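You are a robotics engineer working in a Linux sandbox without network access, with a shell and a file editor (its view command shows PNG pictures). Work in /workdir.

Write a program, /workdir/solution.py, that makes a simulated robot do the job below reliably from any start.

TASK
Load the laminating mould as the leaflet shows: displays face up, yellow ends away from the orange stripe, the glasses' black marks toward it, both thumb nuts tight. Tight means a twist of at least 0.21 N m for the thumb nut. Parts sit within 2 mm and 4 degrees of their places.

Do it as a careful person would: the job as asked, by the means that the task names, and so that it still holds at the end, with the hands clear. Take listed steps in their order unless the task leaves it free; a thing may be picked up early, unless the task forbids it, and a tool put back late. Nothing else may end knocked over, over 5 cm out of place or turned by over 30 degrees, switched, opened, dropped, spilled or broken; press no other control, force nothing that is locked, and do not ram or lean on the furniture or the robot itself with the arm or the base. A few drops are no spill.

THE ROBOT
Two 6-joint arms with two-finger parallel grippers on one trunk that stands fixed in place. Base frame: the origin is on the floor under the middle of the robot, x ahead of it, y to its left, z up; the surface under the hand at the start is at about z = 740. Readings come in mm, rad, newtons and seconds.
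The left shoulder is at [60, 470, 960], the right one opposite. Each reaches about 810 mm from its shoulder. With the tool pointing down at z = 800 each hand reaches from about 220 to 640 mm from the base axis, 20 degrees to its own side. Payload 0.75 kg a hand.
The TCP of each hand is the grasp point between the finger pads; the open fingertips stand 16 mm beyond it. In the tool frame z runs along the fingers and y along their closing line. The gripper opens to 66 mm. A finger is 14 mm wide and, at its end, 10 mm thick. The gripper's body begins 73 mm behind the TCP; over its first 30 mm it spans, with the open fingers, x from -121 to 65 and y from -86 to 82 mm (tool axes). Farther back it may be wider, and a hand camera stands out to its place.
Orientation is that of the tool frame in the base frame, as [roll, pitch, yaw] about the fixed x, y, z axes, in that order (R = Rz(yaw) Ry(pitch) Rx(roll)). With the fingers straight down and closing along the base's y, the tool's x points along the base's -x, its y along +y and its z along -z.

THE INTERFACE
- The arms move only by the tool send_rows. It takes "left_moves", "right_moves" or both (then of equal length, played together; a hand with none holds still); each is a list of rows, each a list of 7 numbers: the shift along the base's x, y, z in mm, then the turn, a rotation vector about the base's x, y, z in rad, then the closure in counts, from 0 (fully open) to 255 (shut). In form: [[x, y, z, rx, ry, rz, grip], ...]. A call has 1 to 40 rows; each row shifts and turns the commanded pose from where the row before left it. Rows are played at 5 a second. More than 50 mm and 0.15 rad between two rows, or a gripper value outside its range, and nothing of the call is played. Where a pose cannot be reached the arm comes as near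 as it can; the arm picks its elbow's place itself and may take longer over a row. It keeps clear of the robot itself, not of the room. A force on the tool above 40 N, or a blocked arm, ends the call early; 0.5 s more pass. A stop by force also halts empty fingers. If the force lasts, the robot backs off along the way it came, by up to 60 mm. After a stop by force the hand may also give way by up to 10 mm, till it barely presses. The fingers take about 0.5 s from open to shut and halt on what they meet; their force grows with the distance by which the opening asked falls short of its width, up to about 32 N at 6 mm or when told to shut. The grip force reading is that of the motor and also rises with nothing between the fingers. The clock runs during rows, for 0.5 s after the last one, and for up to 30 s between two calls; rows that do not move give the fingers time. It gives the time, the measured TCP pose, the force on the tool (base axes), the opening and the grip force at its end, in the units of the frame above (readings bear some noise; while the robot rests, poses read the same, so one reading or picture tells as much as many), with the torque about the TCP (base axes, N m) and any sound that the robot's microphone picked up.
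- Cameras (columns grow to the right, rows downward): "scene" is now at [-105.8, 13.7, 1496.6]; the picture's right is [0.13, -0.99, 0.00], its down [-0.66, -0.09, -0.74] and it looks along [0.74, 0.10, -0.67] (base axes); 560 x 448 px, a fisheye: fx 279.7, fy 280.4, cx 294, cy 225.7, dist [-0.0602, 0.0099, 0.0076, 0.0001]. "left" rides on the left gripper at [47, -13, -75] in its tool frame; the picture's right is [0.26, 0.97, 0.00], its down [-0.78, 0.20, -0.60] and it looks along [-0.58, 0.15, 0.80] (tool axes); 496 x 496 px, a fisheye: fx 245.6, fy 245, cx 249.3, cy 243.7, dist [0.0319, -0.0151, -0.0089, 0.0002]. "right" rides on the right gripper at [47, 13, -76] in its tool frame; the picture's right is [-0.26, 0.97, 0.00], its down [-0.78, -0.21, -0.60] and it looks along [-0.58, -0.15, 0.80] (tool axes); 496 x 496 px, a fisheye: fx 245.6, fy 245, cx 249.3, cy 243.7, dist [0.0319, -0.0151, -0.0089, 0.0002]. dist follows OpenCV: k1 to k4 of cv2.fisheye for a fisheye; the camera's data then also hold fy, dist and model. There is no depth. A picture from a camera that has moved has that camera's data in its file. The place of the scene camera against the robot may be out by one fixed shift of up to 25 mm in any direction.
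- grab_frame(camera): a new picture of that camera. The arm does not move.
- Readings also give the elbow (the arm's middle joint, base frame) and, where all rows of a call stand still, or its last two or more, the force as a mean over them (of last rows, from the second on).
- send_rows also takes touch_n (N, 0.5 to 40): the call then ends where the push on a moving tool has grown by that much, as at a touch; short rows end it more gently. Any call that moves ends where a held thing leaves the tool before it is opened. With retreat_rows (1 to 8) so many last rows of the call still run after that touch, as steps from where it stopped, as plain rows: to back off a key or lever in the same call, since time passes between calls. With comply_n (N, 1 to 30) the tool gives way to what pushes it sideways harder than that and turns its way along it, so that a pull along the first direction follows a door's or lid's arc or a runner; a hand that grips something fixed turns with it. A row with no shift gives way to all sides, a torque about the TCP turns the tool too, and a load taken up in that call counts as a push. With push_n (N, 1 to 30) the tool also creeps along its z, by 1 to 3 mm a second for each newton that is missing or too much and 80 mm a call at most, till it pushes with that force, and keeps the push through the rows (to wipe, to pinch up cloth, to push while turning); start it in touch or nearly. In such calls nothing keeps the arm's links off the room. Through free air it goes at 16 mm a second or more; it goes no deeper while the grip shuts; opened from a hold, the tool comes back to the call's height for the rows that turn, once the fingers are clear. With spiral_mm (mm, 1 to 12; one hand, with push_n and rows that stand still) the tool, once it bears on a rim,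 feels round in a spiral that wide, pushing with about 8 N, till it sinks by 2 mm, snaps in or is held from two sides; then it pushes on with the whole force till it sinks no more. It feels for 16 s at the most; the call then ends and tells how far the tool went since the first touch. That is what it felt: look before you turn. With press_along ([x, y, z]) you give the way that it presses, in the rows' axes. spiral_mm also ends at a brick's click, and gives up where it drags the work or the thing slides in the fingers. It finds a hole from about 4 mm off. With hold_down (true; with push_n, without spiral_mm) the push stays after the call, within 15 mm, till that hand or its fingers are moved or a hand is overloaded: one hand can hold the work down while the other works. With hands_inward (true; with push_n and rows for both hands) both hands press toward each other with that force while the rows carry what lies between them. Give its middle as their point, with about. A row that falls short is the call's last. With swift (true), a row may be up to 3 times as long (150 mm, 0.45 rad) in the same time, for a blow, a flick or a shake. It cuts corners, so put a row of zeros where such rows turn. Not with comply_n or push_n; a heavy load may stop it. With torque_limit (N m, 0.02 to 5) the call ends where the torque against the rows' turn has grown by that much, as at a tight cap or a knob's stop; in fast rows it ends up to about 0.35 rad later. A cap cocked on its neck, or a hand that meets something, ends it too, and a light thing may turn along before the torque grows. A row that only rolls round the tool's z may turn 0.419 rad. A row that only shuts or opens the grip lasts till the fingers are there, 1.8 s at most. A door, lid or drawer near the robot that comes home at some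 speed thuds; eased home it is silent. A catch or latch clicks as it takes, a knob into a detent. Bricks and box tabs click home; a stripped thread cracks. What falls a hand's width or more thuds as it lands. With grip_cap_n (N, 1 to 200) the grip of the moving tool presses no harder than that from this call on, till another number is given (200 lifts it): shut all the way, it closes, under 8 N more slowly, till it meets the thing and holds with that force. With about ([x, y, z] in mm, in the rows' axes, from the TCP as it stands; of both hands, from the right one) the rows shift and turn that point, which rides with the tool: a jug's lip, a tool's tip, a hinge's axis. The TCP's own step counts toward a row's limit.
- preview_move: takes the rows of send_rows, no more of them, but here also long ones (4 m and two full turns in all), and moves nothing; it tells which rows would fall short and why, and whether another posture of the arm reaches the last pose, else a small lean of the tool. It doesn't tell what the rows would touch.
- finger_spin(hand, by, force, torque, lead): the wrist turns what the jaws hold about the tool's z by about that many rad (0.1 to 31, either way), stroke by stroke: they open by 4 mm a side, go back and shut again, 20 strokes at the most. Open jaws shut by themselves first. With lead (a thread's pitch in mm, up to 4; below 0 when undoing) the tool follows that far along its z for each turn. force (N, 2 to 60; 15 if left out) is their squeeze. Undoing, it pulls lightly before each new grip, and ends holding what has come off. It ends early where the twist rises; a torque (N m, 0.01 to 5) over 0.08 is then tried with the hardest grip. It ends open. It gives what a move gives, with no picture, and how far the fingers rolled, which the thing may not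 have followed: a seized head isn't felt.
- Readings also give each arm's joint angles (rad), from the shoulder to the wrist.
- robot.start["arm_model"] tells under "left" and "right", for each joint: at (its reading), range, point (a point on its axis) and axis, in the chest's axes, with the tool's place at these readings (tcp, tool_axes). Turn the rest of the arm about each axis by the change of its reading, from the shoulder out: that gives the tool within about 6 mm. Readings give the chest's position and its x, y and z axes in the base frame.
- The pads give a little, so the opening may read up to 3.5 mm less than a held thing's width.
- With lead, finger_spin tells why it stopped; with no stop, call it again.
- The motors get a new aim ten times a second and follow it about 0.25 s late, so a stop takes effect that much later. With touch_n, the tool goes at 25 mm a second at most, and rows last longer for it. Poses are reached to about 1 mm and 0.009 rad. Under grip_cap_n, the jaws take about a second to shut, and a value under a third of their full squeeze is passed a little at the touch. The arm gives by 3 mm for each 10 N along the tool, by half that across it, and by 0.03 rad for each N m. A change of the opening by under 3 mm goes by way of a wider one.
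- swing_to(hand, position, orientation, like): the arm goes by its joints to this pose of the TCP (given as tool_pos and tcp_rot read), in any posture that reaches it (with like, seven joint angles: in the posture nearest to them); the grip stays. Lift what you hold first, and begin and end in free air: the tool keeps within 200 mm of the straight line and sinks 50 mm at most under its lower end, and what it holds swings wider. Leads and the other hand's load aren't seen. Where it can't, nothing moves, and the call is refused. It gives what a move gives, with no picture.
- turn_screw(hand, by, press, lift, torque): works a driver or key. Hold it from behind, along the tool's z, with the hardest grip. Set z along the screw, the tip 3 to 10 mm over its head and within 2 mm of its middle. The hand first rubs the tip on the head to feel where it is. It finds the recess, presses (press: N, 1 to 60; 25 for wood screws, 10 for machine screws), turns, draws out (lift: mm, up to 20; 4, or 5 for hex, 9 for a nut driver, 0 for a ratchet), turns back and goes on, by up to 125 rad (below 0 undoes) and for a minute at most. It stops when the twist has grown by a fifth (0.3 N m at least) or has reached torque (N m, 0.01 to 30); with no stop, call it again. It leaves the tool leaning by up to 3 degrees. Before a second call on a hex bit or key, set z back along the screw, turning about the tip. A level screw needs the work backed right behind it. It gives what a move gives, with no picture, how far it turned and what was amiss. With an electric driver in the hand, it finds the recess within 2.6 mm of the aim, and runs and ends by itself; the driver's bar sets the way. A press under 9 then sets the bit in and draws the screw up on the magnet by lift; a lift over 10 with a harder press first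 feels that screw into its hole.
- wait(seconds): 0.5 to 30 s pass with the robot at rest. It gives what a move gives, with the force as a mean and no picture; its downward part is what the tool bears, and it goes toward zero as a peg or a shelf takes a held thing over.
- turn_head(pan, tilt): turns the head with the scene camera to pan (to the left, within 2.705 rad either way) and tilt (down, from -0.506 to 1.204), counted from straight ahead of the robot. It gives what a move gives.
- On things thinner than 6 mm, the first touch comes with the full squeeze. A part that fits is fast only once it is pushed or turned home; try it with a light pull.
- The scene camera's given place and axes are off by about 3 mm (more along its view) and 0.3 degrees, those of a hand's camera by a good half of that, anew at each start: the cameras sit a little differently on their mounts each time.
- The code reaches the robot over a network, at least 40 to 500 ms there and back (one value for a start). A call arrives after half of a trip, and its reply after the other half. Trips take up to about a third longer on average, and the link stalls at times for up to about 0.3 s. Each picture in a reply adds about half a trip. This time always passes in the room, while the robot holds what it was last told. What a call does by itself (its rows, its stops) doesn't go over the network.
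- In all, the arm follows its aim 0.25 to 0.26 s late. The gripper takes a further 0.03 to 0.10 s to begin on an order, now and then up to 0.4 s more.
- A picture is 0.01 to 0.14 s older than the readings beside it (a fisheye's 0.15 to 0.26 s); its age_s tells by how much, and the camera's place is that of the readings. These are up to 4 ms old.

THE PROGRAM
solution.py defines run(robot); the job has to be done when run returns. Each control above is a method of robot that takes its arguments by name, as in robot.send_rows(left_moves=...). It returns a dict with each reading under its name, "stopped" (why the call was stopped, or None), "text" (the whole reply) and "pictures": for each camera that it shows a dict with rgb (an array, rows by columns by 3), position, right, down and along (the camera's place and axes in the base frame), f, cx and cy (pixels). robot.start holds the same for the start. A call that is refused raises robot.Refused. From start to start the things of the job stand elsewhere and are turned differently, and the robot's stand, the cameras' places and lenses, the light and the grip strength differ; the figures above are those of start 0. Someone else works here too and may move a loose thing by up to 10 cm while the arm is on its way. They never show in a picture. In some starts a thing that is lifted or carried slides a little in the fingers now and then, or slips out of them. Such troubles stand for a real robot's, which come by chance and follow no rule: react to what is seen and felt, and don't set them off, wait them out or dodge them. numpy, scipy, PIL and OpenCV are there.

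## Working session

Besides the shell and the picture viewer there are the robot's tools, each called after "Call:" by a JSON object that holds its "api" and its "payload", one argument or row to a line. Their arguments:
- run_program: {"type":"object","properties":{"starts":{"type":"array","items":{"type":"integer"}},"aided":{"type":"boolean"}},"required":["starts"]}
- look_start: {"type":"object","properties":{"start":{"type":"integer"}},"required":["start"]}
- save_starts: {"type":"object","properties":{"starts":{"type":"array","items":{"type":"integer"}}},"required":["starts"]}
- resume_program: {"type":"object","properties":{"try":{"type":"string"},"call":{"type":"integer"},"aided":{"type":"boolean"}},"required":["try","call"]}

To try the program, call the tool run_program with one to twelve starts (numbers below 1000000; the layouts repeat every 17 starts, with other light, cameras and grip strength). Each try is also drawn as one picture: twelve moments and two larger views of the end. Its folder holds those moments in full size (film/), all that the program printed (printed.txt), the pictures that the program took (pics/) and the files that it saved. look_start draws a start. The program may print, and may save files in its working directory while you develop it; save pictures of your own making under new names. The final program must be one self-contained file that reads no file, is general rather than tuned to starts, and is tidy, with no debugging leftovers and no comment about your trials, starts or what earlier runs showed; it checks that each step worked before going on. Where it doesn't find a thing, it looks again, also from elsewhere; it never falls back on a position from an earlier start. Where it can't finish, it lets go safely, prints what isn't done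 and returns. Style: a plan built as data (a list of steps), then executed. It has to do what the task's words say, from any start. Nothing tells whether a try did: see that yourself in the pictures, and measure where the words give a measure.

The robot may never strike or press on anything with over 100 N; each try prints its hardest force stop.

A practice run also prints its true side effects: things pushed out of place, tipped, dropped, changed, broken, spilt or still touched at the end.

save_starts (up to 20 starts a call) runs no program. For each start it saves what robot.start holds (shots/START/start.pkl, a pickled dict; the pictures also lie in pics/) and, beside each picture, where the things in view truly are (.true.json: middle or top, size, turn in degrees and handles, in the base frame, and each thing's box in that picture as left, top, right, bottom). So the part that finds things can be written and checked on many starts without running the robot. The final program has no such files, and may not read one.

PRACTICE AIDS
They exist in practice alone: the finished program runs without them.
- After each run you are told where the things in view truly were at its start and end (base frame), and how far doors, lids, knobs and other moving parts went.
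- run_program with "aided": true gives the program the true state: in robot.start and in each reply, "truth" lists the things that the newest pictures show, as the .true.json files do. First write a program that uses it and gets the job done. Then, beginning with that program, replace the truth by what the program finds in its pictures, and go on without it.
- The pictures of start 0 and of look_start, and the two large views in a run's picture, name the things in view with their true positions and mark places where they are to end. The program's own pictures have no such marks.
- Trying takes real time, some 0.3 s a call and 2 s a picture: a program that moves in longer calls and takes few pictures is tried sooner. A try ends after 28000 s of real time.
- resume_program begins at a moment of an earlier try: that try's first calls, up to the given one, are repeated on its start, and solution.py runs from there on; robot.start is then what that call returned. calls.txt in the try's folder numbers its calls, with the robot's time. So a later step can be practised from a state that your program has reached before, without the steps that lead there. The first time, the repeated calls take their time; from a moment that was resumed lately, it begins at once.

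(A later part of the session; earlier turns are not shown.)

```bash
cd /workdir/dev && cat ../src/25_parts.py ../src/30_view.py ../src/32_fingers.py ../src/35_fit.py
```

```text
# ---------------------------------------------------------------- the parts (mm; z = 0 is the underside)

# The mould's x runs along its long side, its y toward the orange stripe.
DECK, BED, BAY, PIN_Y, STUD_X = 14.0, 24.0, 48.0, 70.35, 104.0
THREAD, HOME, PITCH = 49.0, 41.0, 1.25      # the heights at which a nut's thread takes and at which it is home
RIB = 88.5                                  # from one rib of the sheet rest to the next


def bore(x, radius, height, sides=16):
    """The two mouths of a hole that goes right through."""
    return drawn(disc(x, 0, radius, sides), height, DARK) + moved(drawn(disc(x, 0, radius, sides), 0, DARK), pose(turns(0, np.pi)))


def mould_shape():
    solids = [Solid(rect(-119, 119, -84.2, 84.2), 3.3, DECK, cue=BLUE)]
    for side in (-1, 1):
        x = side * BAY
        solids.append(Solid(rect(x - 24.9, x + 24.9, -55.9, 55.9), DECK, BED))
        solids.append(Solid(disc(side * STUD_X, 0, 3.95), DECK, 52.5, edges="rim side foot"))
        for pin in itertools.product((x - 22, x + 22), (-PIN_Y, PIN_Y)):
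            solids.append(Solid(disc(*pin, 2.95, 12), DECK, 22.5, edges="side foot"))
            solids.append(Solid(disc(*pin, 2.95, 12), 22.5, 26.5, disc(*pin, 1.2, 12), edges="side rim"))
    return Shape(solids, drawn(rect(-119, 119, 79, 84.2), DECK, YELLOW, [0]))


def guide_shape():
    """The origin lies between the two holes; the arms point along y."""
    solids = [Solid(rect(-37, 37, -7, 7.2), 0, 18.6, cue=LIGHT),
              Solid(rect(-29.4, 29.4, 2.8, 7.2), 18.6, 21.6, rect(-29.4, 29.4, 2.8, 3.55), "rim")]
    for side in (-1, 1):
        arm, ridge = (rect(*sorted((side * inner, side * 37)), 7.2, 21.1) for inner in (29.4, 31.8))
        solids += [Solid(arm, 0, 18.6, cue=LIGHT), Solid(arm, 18.6, 21.7, ridge, "rim", LIGHT)]
    return Shape(solids, bore(-22, 3.43, 18.6) + bore(22, 3.43, 18.6), step=1.5)


def plate_shape():
    solids = [Solid(rect(-118, 118, -62, 62), 5, 10, cue=BLUE, edges="top side"),
              Solid(rounded(9.6, 31.4, 2, 2), 10, 37.3, edges="rim foot", cue=DARK)]
    solids += [Solid(rect(x - 27, x + 27, -54, 54), 0, 5, edges="") for x in (-BAY, BAY)]
    return Shape(solids, drawn(disc(-STUD_X, 0, 4.84), 10) + drawn(disc(STUD_X, 0, 4.84), 10))


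def nut_shape():
    solids = [Solid(disc(0, 0, 14.88, 12), 4.7, 16, cue=YELLOW), Solid(disc(0, 0, 8, 12), 0, 4.7, edges="side foot")]
    return Shape(solids, bore(0, 4.5, 16, 12), step=1.5)


def rest_shape():
    ribs = [Solid(rect(x - 16.5, x + 16.5, -45, 45), 3.5, 11) for x in RIB * (np.arange(6) - 2.5)]
    return Shape([Solid(rect(-258, 258, -55, 55), 0, 3.5, cue=BLUE, edges="top")] + ribs, step=3.0)


def pad_shape():
    return Shape([Solid(SHEET, 0, 4, edges="rim foot", cue=RED)], step=1.5)


def display_shape():
    """The yellow end lies toward -y."""
    marks = drawn(rounded(28, 62.3, 5.3), 2, DARK) + drawn(rect(-15.3, 15.3, -62.4, -54.8), 2, YELLOW)
    return Shape([Solid(SHEET, 0, 2, edges="")], marks + drawn(disc(0, 55.5, 2.1, 8), 2, LIGHT), step=1.5)


def glass_shape():
    """The black mark lies toward +y."""
    marks = drawn(rect(-25.6, 25.6, -50.3, 50.5), 1, DARK) + drawn(rect(-6.7, 6.7, 55.6, 58), 1, DARK)
    return Shape([Solid(SHEET, 0, 1, edges="rim", cue=LIGHT)], marks, step=1.5)


def board_shape():
    """A leaflet board. Its foot runs along x and it leans back toward y."""
    foot = rect(-211, 211, 0, 2)
    return Shape([Solid(foot, 2, 265, foot + [0, 147], edges="top side")], drawn(foot, 2, LIGHT, [0]), step=5.0)


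def swatch(x, y, z, cue, contrast, beside):
    """A mark that tells one end from the other: points on it, points beside it, and how they differ."""
    on = np.array([[u, y, z] for u in x])
    return on, on + beside, MIXES[cue] / contrast


@dataclass(eq=False)
class Kind:
    name: str
    shape: Shape
    count: int
    level: float            # the height of the edges by which it is found
    turned: tuple           # the range of turns in which it has to be sought
    least: float            # the score from which it is taken to be found
    mark: tuple = None      # what tells one end from the other
    alike: tuple = ()       # the moves after which it looks much the same

    def __post_init__(self):
        self.upright = self.righted = self
        self.stance, self.stances = np.eye(4), [self]

    def tip_over(self, axis, angle, righted, least, turned=(0, 2 * np.pi), cant=0.0):
        """The kind as it lies when it has tipped over; a quarter turn in the fingers makes it the kind righted."""
        def lying(R):
            return shift(*-(R @ self.shape.centre)[:2], -(self.shape.corners @ R[2]).min()) @ pose(R)

        shape = self.shape.moved(lying(turns(axis, angle + cant)))
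        kind = Kind(self.name, shape, self.count, 0.8 * shape.corners[:, 2].max(), turned, least)
        kind.upright, kind.righted, kind.stance = self, righted, lying(turns(axis, angle))
        self.stances.append(kind)
        return kind

    @property
    def tipped(self):
        return self is not self.upright

    @property
    def height(self):
        return self.shape.corners[:, 2].max()

    @property
    def big(self):
        return self.shape.radius > 100

    def tracked(self):
        """The shape by which a thing is followed once it is found. A white one may be darker than what is behind it."""
        shape = copy.copy(self.shape)
        shape.cue = np.where((shape.cue == LIGHT) & (self.upright is GUIDE), ANY, shape.cue)
        return shape


SHEET, ANY_WAY, EITHER_WAY, HALF_TURN = rounded(29, 63, 6.4), (0, 2 * np.pi), (0, np.pi), flat(0, 0, 0, np.pi)
BOARD = Kind("leaflet", board_shape(), 2, 2.0, (-1.9, -1.25), 0.5)
REST = Kind("sheet rest", rest_shape(), 1, 7.0, EITHER_WAY, 0.45, alike=(shift(-RIB), shift(RIB)))
MOULD = Kind("mould", mould_shape(), 1, DECK, ANY_WAY, 0.47, swatch(range(-110, 111, 20), 81.6, DECK, RED, 20, (0, -12, 0)))
GUIDE = Kind("end guide", guide_shape(), 4, 18.6, ANY_WAY, 0.46, alike=(HALF_TURN,))
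PAD = Kind("pad", pad_shape(), 2, 4.0, EITHER_WAY, 0.6)
DISPLAY = Kind("display", display_shape(), 2, 2.0, ANY_WAY, 0.57, swatch(range(-12, 13, 4), -58.6, 2, YELLOW, 60, (0, 9, 0)), (HALF_TURN,))
GLASS = Kind("glass", glass_shape(), 2, 1.0, EITHER_WAY, 0.57, swatch(range(-4, 5, 2), 56.8, 1, DARK, 50, (14, 0, 0)), (HALF_TURN,))
PLATE = Kind("press plate", plate_shape(), 1, 10.0, EITHER_WAY, 0.52)
NUT = Kind("thumb nut", nut_shape(), 2, 16.0, (0, np.pi / 6), 0.42)
NUT_ON_RIM = NUT.tip_over(1, -np.pi / 2, NUT, 0.44)
NUT_ON_HEAD = NUT.tip_over(1, np.pi, NUT_ON_RIM, 0.35, NUT.turned)
GUIDE_ON_END = GUIDE.tip_over(1, -np.pi / 2, GUIDE, 0.5)
GUIDE_ON_BACK = GUIDE.tip_over(0, np.pi / 2, GUIDE_ON_END, 0.5)
GUIDE_ON_HEAD = GUIDE.tip_over(0, np.pi, GUIDE_ON_END, 0.5, cant=-0.28)
GUIDE_ON_ARMS = GUIDE.tip_over(0, -np.pi / 2, GUIDE_ON_END, 0.5)
SHEETS = (PAD, DISPLAY, GLASS)

# ---------------------------------------------------------------- pictures

class Image:
    """Colours, and where they show the table and not the robot."""

    def __init__(self, rgb, clear):
        self.rgb, self.clear, self.known_ridges = rgb, clear, {}

    @property
    @functools.lru_cache(24)
    def smooth(self):
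        return cv2.GaussianBlur(self.rgb.astype(np.float32), (0, 0), 0.6)

    def sample(self, pixels):
        grid = pixels.reshape(len(pixels), -1, 2).astype(np.float32)
        return cv2.remap(self.smooth, grid, None, cv2.INTER_LINEAR).reshape(pixels.shape[:-1] + (3,))

    def shows(self, pixels):
        h, w = self.clear.shape
        ij = np.rint(pixels).astype(int)
        return self.clear[np.clip(ij[..., 1], 0, h - 1), np.clip(ij[..., 0], 0, w - 1)] > 0

    def ridges(self, cue):
        """The pixels that lie on edges, with their strength and their inward direction."""
        if cue not in self.known_ridges:
            gx, gy = (cv2.Sobel(self.smooth, cv2.CV_32F, a, b) / 8 for a, b in ((1, 0), (0, 1)))
            if cue == ANY:
                xx, yy, xy = ((a * b) @ np.full(3, 1 / 3, np.float32) for a, b in ((gx, gx), (gy, gy), (gx, gy)))
                size, angle = np.sqrt(xx + yy), 0.5 * np.arctan2(2 * xy, xx - yy)
            else:
                gx, gy = gx @ MIXES[cue], gy @ MIXES[cue]
                size, angle = np.hypot(gx, gy), np.arctan2(gy, gx)
            x, y = np.meshgrid(*(np.arange(n, dtype=np.float32) for n in size.shape[::-1]))
            ridge = (self.clear > 0) & (size > 1.2)
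            for s in (1, -1):
                ridge &= size >= cv2.remap(size, x + s * np.cos(angle), y + s * np.sin(angle), cv2.INTER_LINEAR)
            self.known_ridges[cue] = np.c_[x[ridge], y[ridge]], size[ridge] ** 2 / (size[ridge] ** 2 + 4.0 ** 2), angle[ridge]
        return self.known_ridges[cue]

    def edge_maps(self, cue, corner, size, cell=1):
        """For each of 16 inward directions, how near each cell of a window lies to an edge of that direction (0 to 255)."""
        pixels, strength, angle = self.ridges(cue)
        cells = np.rint((pixels - corner) / cell).astype(int)
        inside = ((cells >= 0) & (cells < size)).all(1)
        (x, y), strength, angle = cells[inside].T, strength[inside], angle[inside] * 8 / np.pi
        count = 8 if cue == ANY else 16
        layers = np.zeros((count, size[1], size[0]), np.float32)
        for k in np.rint(angle) + np.array([[-1], [0], [1]]):
            np.add.at(layers, (k.astype(int) % count, y, x), np.float32(strength * np.clip(2.2 - 1.57 * np.abs(angle - k), 0, 1)))
        maps = [cv2.convertScaleAbs(cv2.GaussianBlur(layer, (7, 7), 1.3), alpha=830 / cell) for layer in layers]
        return np.array(maps * (16 // count))


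class View(Image):
    """One picture, with its lens. T is the camera's pose as read; camera() gives it as believed."""

    def __init__(self, picture, camera=None):
        rgb = np.asarray(picture["rgb"])
        super().__init__(rgb, np.zeros(rgb.shape[:2], np.uint8))
        self.camera = camera
        self.f = np.array([picture["f"], picture["fy"]], float)
        self.c = np.array([picture["cx"], picture["cy"]], float)
        self.k = np.array(picture["dist"], float)
        axes = np.array([picture["right"], picture["down"], picture["along"]]).T
        self.T = pose(Rotation.from_matrix(axes).as_matrix(), picture["position"])
        lit = cv2.convexHull(cv2.findNonZero(cv2.medianBlur((rgb.max(2) > 40).astype(np.uint8), 5)))
        cv2.circle(self.clear, tuple(int(v) for v in self.c), int(norm(lit[:, 0] - self.c).max()) - 4, 1, -1)
        self.clear[:3] = self.clear[-3:] = self.clear[:, :3] = self.clear[:, -3:] = 0

    def bend(self, angle):
        a = angle * angle
        return angle * (1 + a * (self.k[0] + a * (self.k[1] + a * (self.k[2] + a * self.k[3]))))

    def project(self, points):
        """Pixels of points that are given in the camera's frame."""
        r = np.maximum(np.hypot(points[..., 0], points[..., 1]), 1e-9)
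        scale = self.bend(np.minimum(np.arctan2(r, points[..., 2]), 1.45)) / r
        return points[..., :2] * scale[..., None] * self.f + self.c

    def locate(self, points):
        """Pixels of points that are given in the base frame."""
        return self.project(apply(inv(self.camera()[0]), points))

    def worth(self, points):
        """How well the picture shows each point: 0 if not at all or at a slant, more the nearer it is."""
        sights = points - self.camera()[0][:3, 3]
        return self.shows(self.locate(points)) * np.clip((-unit(sights)[:, 2] - 0.5) / 0.3, 0, 1) * 250 / norm(sights)

    def from_above(self, low, high, z, cell):
        """The level z between two corners as seen from above: columns run along x, rows along y."""
        x, y = np.meshgrid(np.arange(low[0], high[0], cell), np.arange(low[1], high[1], cell))
        pixels = self.locate(np.dstack([x, y, np.full_like(x, z)]))
        clear = cv2.erode(self.shows(pixels).astype(np.uint8), np.ones((3, 3), np.uint8))
        return Image(cv2.remap(self.rgb, pixels.astype(np.float32), None, cv2.INTER_LINEAR), clear)

    def shadows(self, things, low, size, z, cell):
        """Where things appear in such a view from above."""
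        mask, eye = np.zeros(size, np.uint8), self.camera()[0][:3, 3]
        for thing in things:
            sights = apply(thing.T, thing.shape.corners) - eye
            shadow = (eye + sights * (z - eye[2]) / np.minimum(sights[:, 2:], -20))[:, :2]
            cv2.fillConvexPoly(mask, cv2.convexHull(np.rint((shadow - low) / cell).astype(np.int32)), 1)
        return cv2.dilate(mask, np.ones((3, 3), np.uint8)) > 0

# ---------------------------------------------------------------- the gripper

# One finger in the tool frame, y counted outward from its half of the opening.
TIP_FRONT, TIP_BACK = np.array([9.3, 0.5, 18.1]), np.array([-0.7, 0.1, 17.0])
ROOT_BACK, RIDGE_FRONT = np.array([-26.2, 7.1, -53.6]), np.array([17.4, 20.8, -24.8])
FINGER_PARTS = [
    np.array([TIP_FRONT, TIP_BACK, TIP_FRONT + [0, 1, 0], TIP_BACK + [0, 1.5, 0], RIDGE_FRONT, ROOT_BACK,
              [18, 4, -25], [19, 26, -34], [19, 5, -54], [19, 28, -54], [-25, 28, -54], [-25, 7, -58]]),
    np.array([[19 + 10.5 * np.cos(a), y, -47 + 10.5 * np.sin(a)] for a in np.arange(12) * np.pi / 6 for y in (6, 28)]),
    np.array(list(itertools.product((-20, 19.5), (6.5, 31), (-73, -52))), float),
]


def on_finger(points, side, gap):
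    return points * [1, side, 1] + [0, side * gap / 2, 0]


def mask_gripper(view, eye, gap):
    """Takes the gripper out of a hand camera's picture; eye is the camera's pose in the tool frame."""
    covered = np.zeros_like(view.clear)
    for part in FINGER_PARTS:
        pairs = np.array(list(itertools.combinations(part, 2)))
        for side in (1, -1):
            cloud = pairs[:, :1] + np.linspace(0, 1, 7)[:, None] * (pairs[:, 1:] - pairs[:, :1])
            pixels = view.project(apply(inv(eye), on_finger(cloud.reshape(-1, 3), side, gap)))
            cv2.fillConvexPoly(covered, cv2.convexHull(np.rint(pixels).astype(np.int32)), 1)
    a = np.linspace(0.5, 1.5, 40) * np.pi
    rail = view.project(np.c_[np.cos(a), np.sin(a), np.full(40, 0.05)] @ eye[:3, :3])
    cv2.fillPoly(covered, [np.rint(np.r_[rail, rail[::-1] + [0, 900]]).astype(np.int32)], 1)
    view.clear[cv2.dilate(covered, np.ones((9, 9), np.uint8)) > 0] = 0


def finger_lines(gap):
    """The sharp edges of both fingers, as a shape in the tool frame."""
    marks = []
    for side in (1, -1):
        for a, b, t0, t1 in ((TIP_FRONT, TIP_BACK, 0.2, 0.8), (TIP_BACK, ROOT_BACK, 0.03, 0.9), (TIP_FRONT, RIDGE_FRONT, 0.05, 0.75)):
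            ends = on_finger(np.array([a + t0 * (b - a), a + t1 * (b - a)]), side, gap)
            facing = unit(np.array([47, 0, -75]) - ends[0])
            marks.append((*ends, facing, facing, False, ANY))
    return Shape([Solid(rect(-1, 1, -1, 1), -300, -299, edges="")], marks, step=1.0)


# ---------------------------------------------------------------- fitting a shape to a picture

def unhidden(view, points, blockers):
    """Which of the points, given in the camera's frame, the picture shows."""
    keep = view.shows(view.project(points))
    for body, place, margin, beyond in blockers:
        back = inv(place)
        keep[keep] = ~body.hides(back[:3, 3], apply(back, points[keep] * (1 + beyond)), margin)
    return keep


class Edges:
    """The edge samples of a shape as they should appear, for its pose T in the camera's frame."""

    def __init__(self, view, shape, T, blockers=(), most=700):
        eye = inv(T)[:3, 3]
        i = shape.visible(eye)
        points = apply(T, shape.points[i])
        pixels = view.project(points)
        pick = np.flatnonzero(unhidden(view, points, blockers))
        stride = max(1.0, len(pick) / most)
        pick = pick[(np.arange(int(len(pick) / stride)) * stride).astype(int)]
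        self.index = i = i[pick]
        self.pixels, points = pixels[pick], points[pick]
        moved = np.stack([view.project(points + 0.01 * axis) - self.pixels for axis in T[:3, :3].T], 2) / 0.01
        self.flow = np.concatenate([moved, np.cross(shape.points[i][:, None], moved)], 2)
        along = np.einsum("nij,nj->ni", moved, shape.along[i])
        self.weight = np.minimum(norm(along) * shape.length[i] * stride, 8.0)
        self.along = unit(along)
        self.inward = self.along[:, ::-1] * [1, -1]
        outward = np.einsum("nij,nj->ni", moved, shape.outward[i])
        self.inward *= np.where((outward * self.inward).sum(1) > 0, -1, 1)[:, None]
        self.J = np.einsum("ni,nij->nj", self.inward, self.flow)
        sight = eye - shape.points[i]
        outline = (sight * shape.n1[i]).sum(1) * (sight * shape.n2[i]).sum(1) < 0
        self.cue = np.where(outline | shape.marked[i], shape.cue[i], ANY)

    def find(self, view, reach):
        """Offset and contrast of the likeliest edge of the picture across each sample."""
        s = np.arange(-reach - 0.75, reach + 0.76, 0.25)
        line = self.pixels[:, None] + s[:, None] * self.inward[:, None]
        profile = sum(view.sample(line + k * self.along[:, None]) for k in (-1, 0, 1)) / 3
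        step, s = profile[:, 4:] - profile[:, :-4], s[3:-3]
        size = np.where(self.cue[:, None] == ANY, norm(step) / 1.73, np.einsum("nkc,nc->nk", step, MIXES[self.cue]))
        a, b, c = size[:, :-2], size[:, 1:-1], size[:, 2:]
        rank = np.where((b >= a) & (b > c) & (b > 1.5), np.sqrt(np.abs(b)) * np.exp(-(s / reach) ** 2), 0)
        best = np.arange(len(rank)), rank.argmax(1)
        a, b, c = a[best], b[best], c[best]
        offset = s[best[1]] + 0.25 * np.clip(0.5 * (a - c) / np.minimum(a - 2 * b + c, -1e-6), -1, 1)
        return offset, np.where(rank[best] > 0, b, 0)

    def dazzled(self, view):
        """For each sample, from 0 to 1: whether the picture is too bright there to show an edge."""
        line = self.pixels[:, None] + np.array([[-1.5], [0], [1.5]]) * self.inward[:, None]
        return np.clip((view.sample(line).mean(2).min(1) - 236) / 10, 0, 1)


@dataclass
class Fit:
    T: np.ndarray           # pose in the camera's frame
    info: np.ndarray        # inverse covariance that the picture alone gives
    length: float           # of the edges that should be seen, in pixels
    support: float          # of those that were found
    cost: float             # squared distance from the prior, in standard deviations

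    @property
    def share(self):
        return self.support / self.length


def search(view, shape, T, cov, blockers, keep=3):
    """The few poses near T at which the shape's edges lie best on those of the picture."""
    e = Edges(view, shape, T, blockers, most=220)
    if len(e.index) < 8:
        return []
    random = np.random.default_rng(0)
    stiffness = e.J.T @ e.J / len(e.J)
    wander = np.sqrt(np.trace(stiffness @ cov))
    if wander < 1.0:
        return [T]
    prior = np.linalg.inv(cov)
    facing = np.rint(np.arctan2(e.inward[:, 1], e.inward[:, 0]) * 8 / np.pi).astype(int) % 16
    weight = e.weight / e.weight.sum() / 255
    flow = e.flow.astype(np.float32)
    corner = np.maximum(e.pixels.min(0) - 3 * wander - 6, -1).round()
    span = np.minimum(e.pixels.max(0) + 3 * wander + 6, view.clear.shape[::-1]) - corner

    @functools.cache
    def maps(cue, cell):
        return view.edge_maps(cue, corner, (span / cell).astype(int) + 2, cell)

    def score(d, blur):
        d, cell = d.astype(np.float32), round(blur / 1.3)
        x, y = (np.clip((e.pixels[:, k] - corner[k] + d @ flow[:, k].T) / cell + 0.5, 0, span[k] / cell + 1).astype(int) for k in (0, 1))
        total = -0.004 * ((d @ prior) * d).sum(1)
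        for cue in np.unique(e.cue):
            k = e.cue == cue
            total += maps(cue, cell)[facing[k], y[:, k], x[:, k]] @ weight[k]
        return total

    def distinct(d, blur, count):
        d = d[np.argsort(-score(d, blur))[:400]]
        chosen = []
        while len(d) and len(chosen) < count:
            chosen.append(d[0])
            d = d[(((d - d[0]) @ stiffness) * (d - d[0])).sum(1) > (0.6 * blur) ** 2]
        return np.array(chosen)

    blurs = [b for b in (5.0, 2.5, 1.3) if b < max(wander, 1.4)]
    d = random.standard_normal((int(np.clip(300 * wander, 600, 4000)), 6)) @ np.linalg.cholesky(cov).T * 1.2
    d[0] = 0
    for blur, count in zip(blurs, (24, 12, 8)[-len(blurs):]):
        d = distinct(d, blur, count)
        for size in (1.0, 0.7, 0.5, 0.35):
            steps = np.linalg.cholesky(np.linalg.inv(prior + 6 * stiffness / (size * 1.5 * blur) ** 2))
            tries = d[:, None] + random.standard_normal((len(d), 40, 6)) @ steps.T
            tries[:, 0] = d
            d = tries[np.arange(len(d)), score(tries.reshape(-1, 6), blur).reshape(len(d), -1).argmax(1)]
    return [T @ nudge(x) for x in distinct(d, 1.3, keep)]


def refine(view, shape, T, start, cov, blockers):
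    """Draws the pose from start onto the nearest edges; T and cov are the prior."""
    prior, now = np.linalg.inv(cov), start
    for reach in (4.0, 3.0, 2.0, 1.5):
        e = Edges(view, shape, now, blockers)
        if len(e.index) < 8:
            return None
        offset, contrast = e.find(view, reach)
        strength = contrast ** 2 / (contrast ** 2 + 5.0 ** 2)
        trust = e.weight / (3.0 + e.weight.sum() / 150) / 0.3 ** 2
        d, back = np.zeros(6), between(now, T)
        for _ in range(4):
            close = 1 / (1 + ((offset - e.J @ d) / (0.3 * reach)) ** 2)
            w = strength * close * trust
            info = e.J.T @ (e.J * w[:, None])
            d = np.linalg.solve(info + prior, e.J.T @ (w * offset) + prior @ back)
        now = now @ nudge(d)
    found = strength * np.exp(-((offset - e.J @ d) / 1.0) ** 2)
    expected = np.maximum(found, 1 - 0.8 * e.dazzled(view))
    back = between(T, now)
    return Fit(now, info, expected @ e.weight, found @ e.weight, back @ prior @ back)


def fit(view, shape, T, cov, blockers=()):
    """The best pose of the shape near T, or None where too little of it is in the picture."""
    fits = [refine(view, shape, T, start, cov, blockers) for start in search(view, shape, T, cov, blockers)]
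    longest = max((f.length for f in fits if f), default=0)
    return max((f for f in fits if f), key=lambda f: 2 * f.support / (f.length + longest) - 0.003 * f.cost, default=None)
```

```bash
cd /workdir/dev && cat ../src/37_find.py ../src/55_ground.py ../src/60_bench.py
```

```text
# ---------------------------------------------------------------- finding shapes anywhere on the table

@functools.cache
def stencil(kind):
    """Samples of the edges that a thing shows from above: places, inward directions and cues."""
    shape = kind.shape
    i = shape.visible(np.array([0, 0, 1e4]))
    rising = np.abs(shape.along[i, 2])
    i = i[rising < 0.75] if kind.tipped else i[(rising < 0.1) & (np.abs(shape.points[i, 2] - kind.level) < 4.5)]
    i = i if kind.big else i[shape.cue[i] != ANY]
    run = np.cumsum(shape.length[i])
    i = i[np.searchsorted(run, (np.arange(90) + 0.5) * run[-1] / 90)]
    return shape.points[i, :2], np.arctan2(-shape.outward[i, 1], -shape.outward[i, 0]), shape.cue[i]


def candidates(view, kind, low, high, known=(), floor=TABLE):
    """The poses between two corners at which a thing may lie in the picture, each with a score.
    Big things are sought in the head's pictures, small ones in those of the hands."""
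    points, inward, cues = stencil(kind)
    floor, cell = floor + 8 * (kind in SHEETS), 3.5 if kind.big else 1.5 if kind.shape.radius < 50 else 2.0
    cells = lattice(np.arange(low[0], high[0] + 19, 20), np.arange(low[1], high[1] + 19, 20), (floor,))
    cells = cells[view.worth(cells) > (0 if kind.big else 0.35)]
    if len(cells) < 2 or kind.big != (view.T[2, 3] > TABLE + 550):
        return []
    low, high = cells.min(0)[:2] - 10, cells.max(0)[:2] + 10
    rim = int(norm(points).max() / cell) + 2
    plan = view.from_above(low - rim * cell, high + rim * cell, floor + kind.level, cell)
    window = low - rim * cell, plan.clear.shape, floor + kind.level, cell
    plan.clear[view.shadows(known, *window)] = 0
    under = view.shadows([thing for thing in known if thing.kind in SHEETS and kind in SHEETS], *window) * np.uint8(70)
    maps = {cue: np.maximum(plan.edge_maps(cue, 0, under.shape[::-1]), under) for cue in set(cues)}
    height, width = np.array(plan.clear.shape) - 2 * rim
    best, yaws = np.zeros((height, width), np.uint16), np.zeros((height, width))
    for yaw in np.arange(*kind.turned, min(2.4 / rim, 0.17)):
        total = np.zeros_like(best)
        cells = np.rint(points @ turns(2, yaw)[:2, :2].T / cell).astype(int) + rim
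        for (x, y), k, cue in zip(cells, np.rint((inward + yaw) * 8 / np.pi).astype(int) % 16, cues):
            total += maps[cue][k, y:y + height, x:x + width]
        yaws[total > best] = yaw
        np.maximum(best, total, out=best)
    rows, columns = np.nonzero((best == cv2.dilate(best, np.ones((7, 7), np.uint8))) & (best > 0.15 * 255 * len(points)))
    found = [(best[r, c] / 255 / len(points), flat(*(low + cell * np.array([c, r])), floor, yaws[r, c])) for r, c in zip(rows, columns)]
    return sorted(found, key=lambda f: -f[0])[:kind.count + 3 + 10 * under.any()]


def marks(view, kind, T, blockers=()):
    """For the end where the pose T has the thing's mark and for the other: from 1 if the mark shows there to -1 if not; 0 if hidden."""
    on, beside, mix = kind.mark
    verdicts = np.zeros(2)
    for i, end in enumerate((T, T @ HALF_TURN)):
        a, b = apply(end, on), apply(end, beside)
        keep = unhidden(view, a, blockers) & unhidden(view, b, blockers)
        if keep.sum() >= 3:
            near = np.array([view.project(apply(end, on[keep] + [0, y, 0])) for y in (-1.2, 0, 1.2)])
            contrast = np.median((view.sample(near) @ mix).max(0) - view.sample(view.project(b[keep])) @ mix)
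            verdicts[i] = np.clip(2 * contrast - 1, -1, 1)
    return verdicts

# ---------------------------------------------------------------- room to move

def along_edges(corners, step):
    """Points on the lines between all corners of a convex body, one for each cell of that size."""
    pairs = np.array(list(itertools.combinations(corners, 2)))
    t = np.linspace(0, 1, 2 + int(2 * norm(pairs[:, 0] - pairs[:, 1]).max() / step))[:, None]
    points = np.r_[corners, (pairs[:, :1] + t * (pairs[:, 1:] - pairs[:, :1])).reshape(-1, 3)]
    return points[np.unique(np.floor(points / step), axis=0, return_index=True)[1]]


@functools.cache
def skin(shape):
    """Points on the underside of a shape."""
    low, high = shape.corners.min(0), shape.corners.max(0)
    grid = lattice(*(np.linspace(a + 0.3, b - 0.3, int((b - a) / 6) + 2) for a, b in zip(low[:2], high[:2])), (0,))
    columns = grid[:, None] + np.outer(np.arange(0, high[2]), [0, 0, 1])
    inside = shape.depth(columns.reshape(-1, 3) + [0, 0, 0.05]).reshape(len(grid), -1) > 0
    return columns[np.arange(len(grid)), inside.argmax(1)][inside.any(1)]


def lattice(*axes):
    return np.array(list(itertools.product(*axes)), float)


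TIP = 16.5
FINGERTIP = lattice(np.linspace(-7, 7, 5), np.linspace(0, 10, 4), (TIP, 10, 3))
FINGER = np.vstack([along_edges(part, 8.0) for part in FINGER_PARTS])
FINGER = np.r_[FINGER[FINGER[:, 2] < 0], lattice((-7, 0, 7), (0, 5, 10), (-4, -11))]
BODY = lattice(np.linspace(-121, 65, 12), np.linspace(-86, 86, 11), (-73, -103))


SHEET_FACE = lattice(np.linspace(-28.7, 28.7, 29), np.linspace(-62.7, 62.7, 41), (0,))
SHEET_FACE = SHEET_FACE[norm(np.maximum(np.abs(SHEET_FACE[:, :2]) - [22.6, 56.6], 0)) < 6.4]


def both_fingers(points, gap):
    return np.r_[on_finger(points, 1, gap), on_finger(points, -1, gap)]


def fingertips(*gaps):
    return np.vstack([both_fingers(FINGERTIP, gap) for gap in gaps])


def near_trunk(tools):
    """Whether the hand comes so near to the robot's body that the arm may stop short."""
    return tools[..., 0, :] @ [-30, 0, -80, 1] < 262


class Ground:
    """A map of the things' heights, one cell to a millimetre."""

    CORNER, SIZE = np.array([50, -850]), (900, 1700)

    def __init__(self, things, floor=TABLE):
        self.maps = {0: np.full(self.SIZE, floor, np.float32)}
        for thing in things:
            self.paint(thing.shape, thing.T)

    def paint(self, shape, T):
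        for solid in shape.solids:
            corners = apply(T, solid.points)[:, :2] - self.CORNER
            low, high = np.maximum(corners.min(0).astype(int), 0), np.minimum(corners.max(0).astype(int) + 2, self.SIZE)
            if (high <= low).any():
                continue
            inside = np.zeros(high - low, np.uint8)
            cv2.fillConvexPoly(inside, cv2.convexHull(np.rint((corners - low)[:, ::-1]).astype(np.int32)), 1)
            i, j = np.nonzero(inside)
            planes = solid.planes * [1, 1, 1, -1] @ inv(T)
            planes = planes[planes[:, 2] > 0.3]
            z = (-(np.c_[i, j] + low + self.CORNER) @ planes[:, :2].T - planes[:, 3]) / planes[:, 2]
            np.maximum.at(self.maps[0], (i + low[0], j + low[1]), z.min(1, initial=apply(T, solid.points)[:, 2].max()))

    def height(self, points, grow=0):
        """The greatest height within grow mm of each point."""
        if grow not in self.maps:
            self.maps[grow] = cv2.dilate(self.maps[0], cv2.getStructuringElement(cv2.MORPH_ELLIPSE, (2 * grow + 1,) * 2))
        i, j = (np.clip(points[..., k] + (0.5 - self.CORNER[k]), 0, self.SIZE[k] - 1).astype(np.int32) for k in (0, 1))
        return self.maps[grow][i, j]

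    def over(self, T, points, grow):
        """For each pose, how high the points that ride on it stay over the ground."""
        least = []
        for part in np.array_split(np.float32(T).reshape(-1, 4, 4), 1 + T.size * len(points) // 4_000_000):
            placed = np.float32(points) @ np.swapaxes(part[:, :3, :3], 1, 2) + part[:, None, :3, 3]
            least.append((placed[..., 2] - self.height(placed, grow)).min(-1))
        return np.concatenate(least).reshape(T.shape[:-2])[()]

    def over_hand(self, T, gap, grow=2):
        """The same for the hand without its fingertips."""
        return np.minimum(self.over(T, both_fingers(FINGER, gap), grow + 1), self.over(T, BODY, 12) - 4)

    def over_all(self, T, gap, load=None, grow=12):
        points = fingertips(gap)
        if load is not None:
            points = np.r_[points, load]
        return np.minimum(self.over(T, points, grow), self.over_hand(T, gap, grow - 1))

    def resting(self, T, stiffness, load=(0, 0, 0), face=SHEET_FACE):
        """The pose near T in which a sheet lies on the ground, when it is loaded at a point; stiffness keeps its tilt near that of T."""
        points = apply(T, face)
        rises = np.float32(np.c_[self.height(points) - T[2, 3], T[:2, 3] - points[:, :2]])
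        start = slope = -T[:2, 2] / T[2, 2]
        for step in (0.025, 0.006, 0.0015):
            slopes = slope + step * lattice(range(-4, 5), range(-4, 5))
            heights = (np.float32(np.c_[np.ones(len(slopes)), slopes]) @ rises.T).max(1)
            best = (heights + slopes @ (T[:2, :3] @ load) + stiffness * norm(slopes - start) ** 2).argmin()
            slope = slopes[best]
        return pose(rot(np.cross(T[:3, 2], unit(np.r_[-slope, 1]))) @ T[:3, :3], T[:3, 3] + [0, 0, heights[best]])

# ---------------------------------------------------------------- the bench: arms, things, looking and travelling

def sight_noise(T, shape):
    """What a picture cannot be trusted with, for a shape at T in the camera's frame."""
    way, far = unit(inv(T)[:3, 3]), norm(T[:3, 3])
    noise = spread(0.05 + 0.0012 * far, 0.15)
    noise[:3, :3] += np.outer(way, way) * far ** 2 * (0.004 ** 2 + (0.0012 * far / shape.radius) ** 2)
    return noise


def way_round(view, thing, found, blockers):
    """Above 0 if a picture shows a thing to lie as it was fitted, below 0 if it lies the other way round."""
    if thing.kind.mark:
        return marks(view, thing.kind, found.T, blockers) @ [1, -1]
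    other = refine(view, thing.shape, found.T @ HALF_TURN, found.T @ HALF_TURN, spread(0.7, 0.7), blockers)
    return np.clip((found.support - other.support) / 60, -1, 1) if other else 0.0


class Bench:
    """What the robot knows of its table, and its ways of looking and of getting about."""

    def __init__(self, robot):
        self.robot, self.belief = robot, Belief()
        self.arms = [Arm(robot, hand, self.belief) for hand in HANDS]
        self.head = Head(robot, self.belief)
        self.things, self.mould, self.top = [], None, None
        self.lenience = 0.0     # by how much less than usual a missing thing has to show
        self.task = None        # the thing that is being loaded, and its place
        self.random = np.random.default_rng(0)

    def add(self, kind, T, cov):
        self.things.append(Thing(self.belief, kind, T, cov))
        return self.things[-1]

    def forget(self, thing):
        self.things.remove(thing)
        self.uncover(thing)

    def neighbours(self, thing, within=150):
        return [t for t in self.all(GUIDE, NUT, *SHEETS) if t is not thing and t.carrier is None and norm(t.T[:2, 3] - thing.T[:2, 3]) < within]

    def uncover(self, sheet):
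        """Takes note that a sheet no longer lies on others."""
        for thing in self.things:
            thing.under = [other for other in thing.under if other is not sheet]

    def all(self, *kinds):
        return [thing for thing in self.things if thing.kind.upright in kinds]

    def arm_for(self, thing):
        """The arm that is at a thing, or else the one that is nearer to it."""
        return min(self.arms, key=lambda arm: (norm((arm.T - thing.T)[:3, 3]) > 150, norm(arm.linkage.shoulder - thing.T[:3, 3])))

    def ground(self, *without, floor=TABLE):
        return Ground([t for t in self.things if t not in without and t.carrier not in self.arms], floor)

    def covers(self, sheet):
        """The sheets that lie on one, and those on them."""
        found = list(sheet.under)
        for cover in found:
            found += [other for other in cover.under if other not in found and other is not sheet]
        return found

    def lay(self, sheet):
        """Takes in that a loose sheet rests on what is under it, if that agrees with what was seen."""
        above = [other for other in self.all(*SHEETS) if other.carrier is None and sheet not in other.under and other is not sheet]
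        T = self.ground(sheet, *above).resting(sheet.T, 400)
        noise = spread([30, 30, 0.7], [1.0, 0.6, 30])
        d, cov = between(sheet.T, T), self.belief.relative(self.belief.base, sheet.frame)[2]
        note('  lay', sheet.kind.name, d[2:5] * [1, 57, 57], d @ np.linalg.solve(cov + noise, d))
        if d @ np.linalg.solve(cov + noise, d) < 25:
            self.belief.measure(self.belief.base, sheet.frame, T, noise)

    def blockers(self, view, T, shape, but=None, through=()):
        """What may hide a shape at T in the camera's frame. Things in through do so even from just behind it."""
        camera, centre = inv(view.camera()[0]), apply(T, shape.centre)
        found = []
        for thing in self.things:
            place = camera @ thing.T
            other = apply(place, thing.shape.centre)
            apart = np.arccos(np.clip(unit(centre) @ unit(other), -1, 1))
            if thing is not but and apart < 1.2 * (shape.radius / norm(centre) + thing.shape.radius / norm(other)):
                found.append((thing.shape, place, *((2.0, 0.2) if thing in through else (-0.2, 0))))
        return found

    def sight(self, view, thing, least=0.5):
        """Fits a thing to a picture and, if the fit is good, learns from it. Gives the fit and whether it was good."""
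        T, _, cov = self.belief.relative(view.camera, thing.frame)
        noise = sight_noise(T, thing.shape) + spread(3, 1) * (thing.kind is BOARD)
        blockers = self.blockers(view, T, thing.shape, thing, thing.under)
        found = fit(view, thing.shape, T, cov + noise, blockers)
        good = bool(found) and found.share > least and found.support > 60 and found.cost < 45
        if found:
            note('  fit', thing.kind.name, 'share', found.share, 'sup', int(found.support), 'cost', found.cost, between(T, found.T) * [1, 1, 1, 57, 57, 57], '' if good else 'BAD')
        if good:
            self.belief.learn(view.camera, thing.frame, found.T, found.info, noise)
        if good and thing.kind in (GUIDE, DISPLAY, GLASS):
            thing.ends = 0.7 * thing.ends + way_round(view, thing, found, blockers)
            if thing.ends < -0.5:
                thing.turn(HALF_TURN)
                thing.ends *= -1
        return found, good

    def way(self, arm, goal, margin):
        """Postures that lead to a goal, no higher than it takes to pass over everything by the margin."""
        path = arm.q + (goal - arm.q) * np.linspace(0, 1, 60)[:, None]
        tools = arm.pose_at(path)
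        room = self.ground(floor=TABLE + 20 * (np.ptp(tools[:, :2, 3], axis=0).max() > 60)).over_all(tools, arm.gap, arm.load_points())
        run = np.r_[0, np.cumsum(norm(np.diff(tools[:, :3, 3], axis=0)) + 100 * norm(np.diff(tools[:, :3, :3], axis=0)).max(1))]
        wanted = np.minimum(margin, np.maximum(np.minimum(room[0] + 0.7 * run, room[-1] + 0.7 * (run[-1] - run)), 8))
        lift = np.maximum(np.maximum(wanted - room, 0) - 0.5 * np.abs(run[:, None] - run), 0).max(1)
        tools = np.concatenate([shift(z=h) @ T[None] for T, h in [(tools[0], lift[0] / 2), *zip(tools, lift), (tools[-1], lift[-1] / 2)]])
        return np.vstack([arm.solve(tools), goal])

    def travel(self, arm, goal):
        """Moves to a posture, by a higher way if it is stopped. The other arm makes way first."""
        for other in self.arms:
            if other is not arm and goal is not arm.parked and np.abs(other.q - other.parked).max() > 0.1:
                self.travel(other, other.parked)
        for margin in (30, 90):
            if arm.follow(self.way(arm, goal, margin), 45 if not arm.load else 18 if arm.load.kind is PLATE else 30) or norm((arm.T - arm.pose_at(goal))[:3, 3]) < 15:
                return
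        raise Trouble(f"the {arm.hand} arm does not get through")

    def overview(self, pan, tilt):
        """A picture of the head's camera, with the arms out of its way."""
        for arm in self.arms:
            if np.abs(arm.q - arm.parked).max() > 0.1:
                self.travel(arm, arm.parked)
        return self.head.picture(pan, tilt)

    def outlooks(self, arm, centres, near, far, count=3000):
        """Random postures from which the hand's camera has one of the points in the free part of its picture."""
        draw, centres = self.random.uniform, self.random.choice(centres, count)
        heading = np.arctan2(*(centres - arm.linkage.shoulder).T[1::-1]) + draw(-1.2, 1.2, count)
        R = turns(2, heading) @ turns(1, draw(-0.9, 0.3, count)) @ DOWN @ turns(2, draw(-np.pi, np.pi, count))
        ways = unit(np.c_[draw(-0.5, 0.35, count), draw(-0.4, 0.4, count), np.ones(count)])
        offsets = arm.eye[:3, 3] + ways * draw(near, far, count)[:, None]
        q = arm.solve(poses(R, centres - np.einsum("nij,nj->ni", R, offsets)))
        q = q[(arm.linkage.room(q) > 0.02) & ~near_trunk(arm.linkage.tool(q))]
        return q[self.ground().over_all(arm.pose_at(q), arm.gap, arm.load_points()) > 25]

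    def prospects(self, arm, q, points):
        """For each posture and point: whether the picture would show it, how steeply and from how far."""
        cameras = arm.pose_at(q) @ arm.eye
        sights = points - cameras[:, None, :3, 3]
        return arm.lens.shows(arm.lens.project(sights @ cameras[:, :3, :3])), -unit(sights)[..., 2], norm(sights)

    def view_of(self, arm, points, near, far, earlier=()):
        """Takes a picture of the points from a posture that is not far away and differs from the earlier ones."""
        q = self.outlooks(arm, points.mean(0)[None], near, far)
        if not len(q):
            raise Trouble("no place to look from")
        shown, steep, distance = self.prospects(arm, q, points)
        score = (shown * steep * np.sqrt(near / distance)).mean(1) - 0.03 * norm((q - arm.q) * [2, 2, 2, 1, 1, 0.6])
        for other in earlier:
            score -= 0.4 * np.exp(-norm((q - other) * [2, 2, 2, 1.5, 1.5, 0.7]) ** 2)
        self.travel(arm, q[score.argmax()])
        return arm.picture()

    def survey(self, low, high):
        """Takes pictures with the hands' cameras, till they show each place between two corners twice."""
        cells = lattice(np.arange(low[0], high[0], 25), np.arange(low[1], high[1], 25), (TABLE + 10,))
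        cells = cells[Ground(self.all(BOARD)).height(cells, 12) <= TABLE]
        wanting, views = np.full(len(cells), 2.0), []
        for arm in sorted(self.arms, key=lambda a: -norm(a.q - a.parked)):
            side = cells[:, 1] * np.sign(arm.linkage.shoulder[1]) > -30
            if not side.any():
                continue
            q = self.outlooks(arm, cells[side], 220, 330)
            shown, steep, distance = self.prospects(arm, q, cells)
            worth = shown * np.clip((steep - 0.6) / 0.2, 0, 1) * np.clip((420 - distance) / 120, 0, 1)
            chosen = []
            while len(chosen) < 9:
                gain = np.minimum(worth, wanting)[:, side].sum(1)
                if gain.max() < 6:
                    break
                chosen.append(q[gain.argmax()])
                wanting = np.maximum(wanting - worth[gain.argmax()], 0)
                worth[norm(q - chosen[-1]) < 0.4] = 0
            while chosen:
                self.travel(arm, chosen.pop(np.argmin([norm(goal - arm.q) for goal in chosen])))
                views.append(arm.picture())
                self.sight(views[-1], self.mould)
        return views
```

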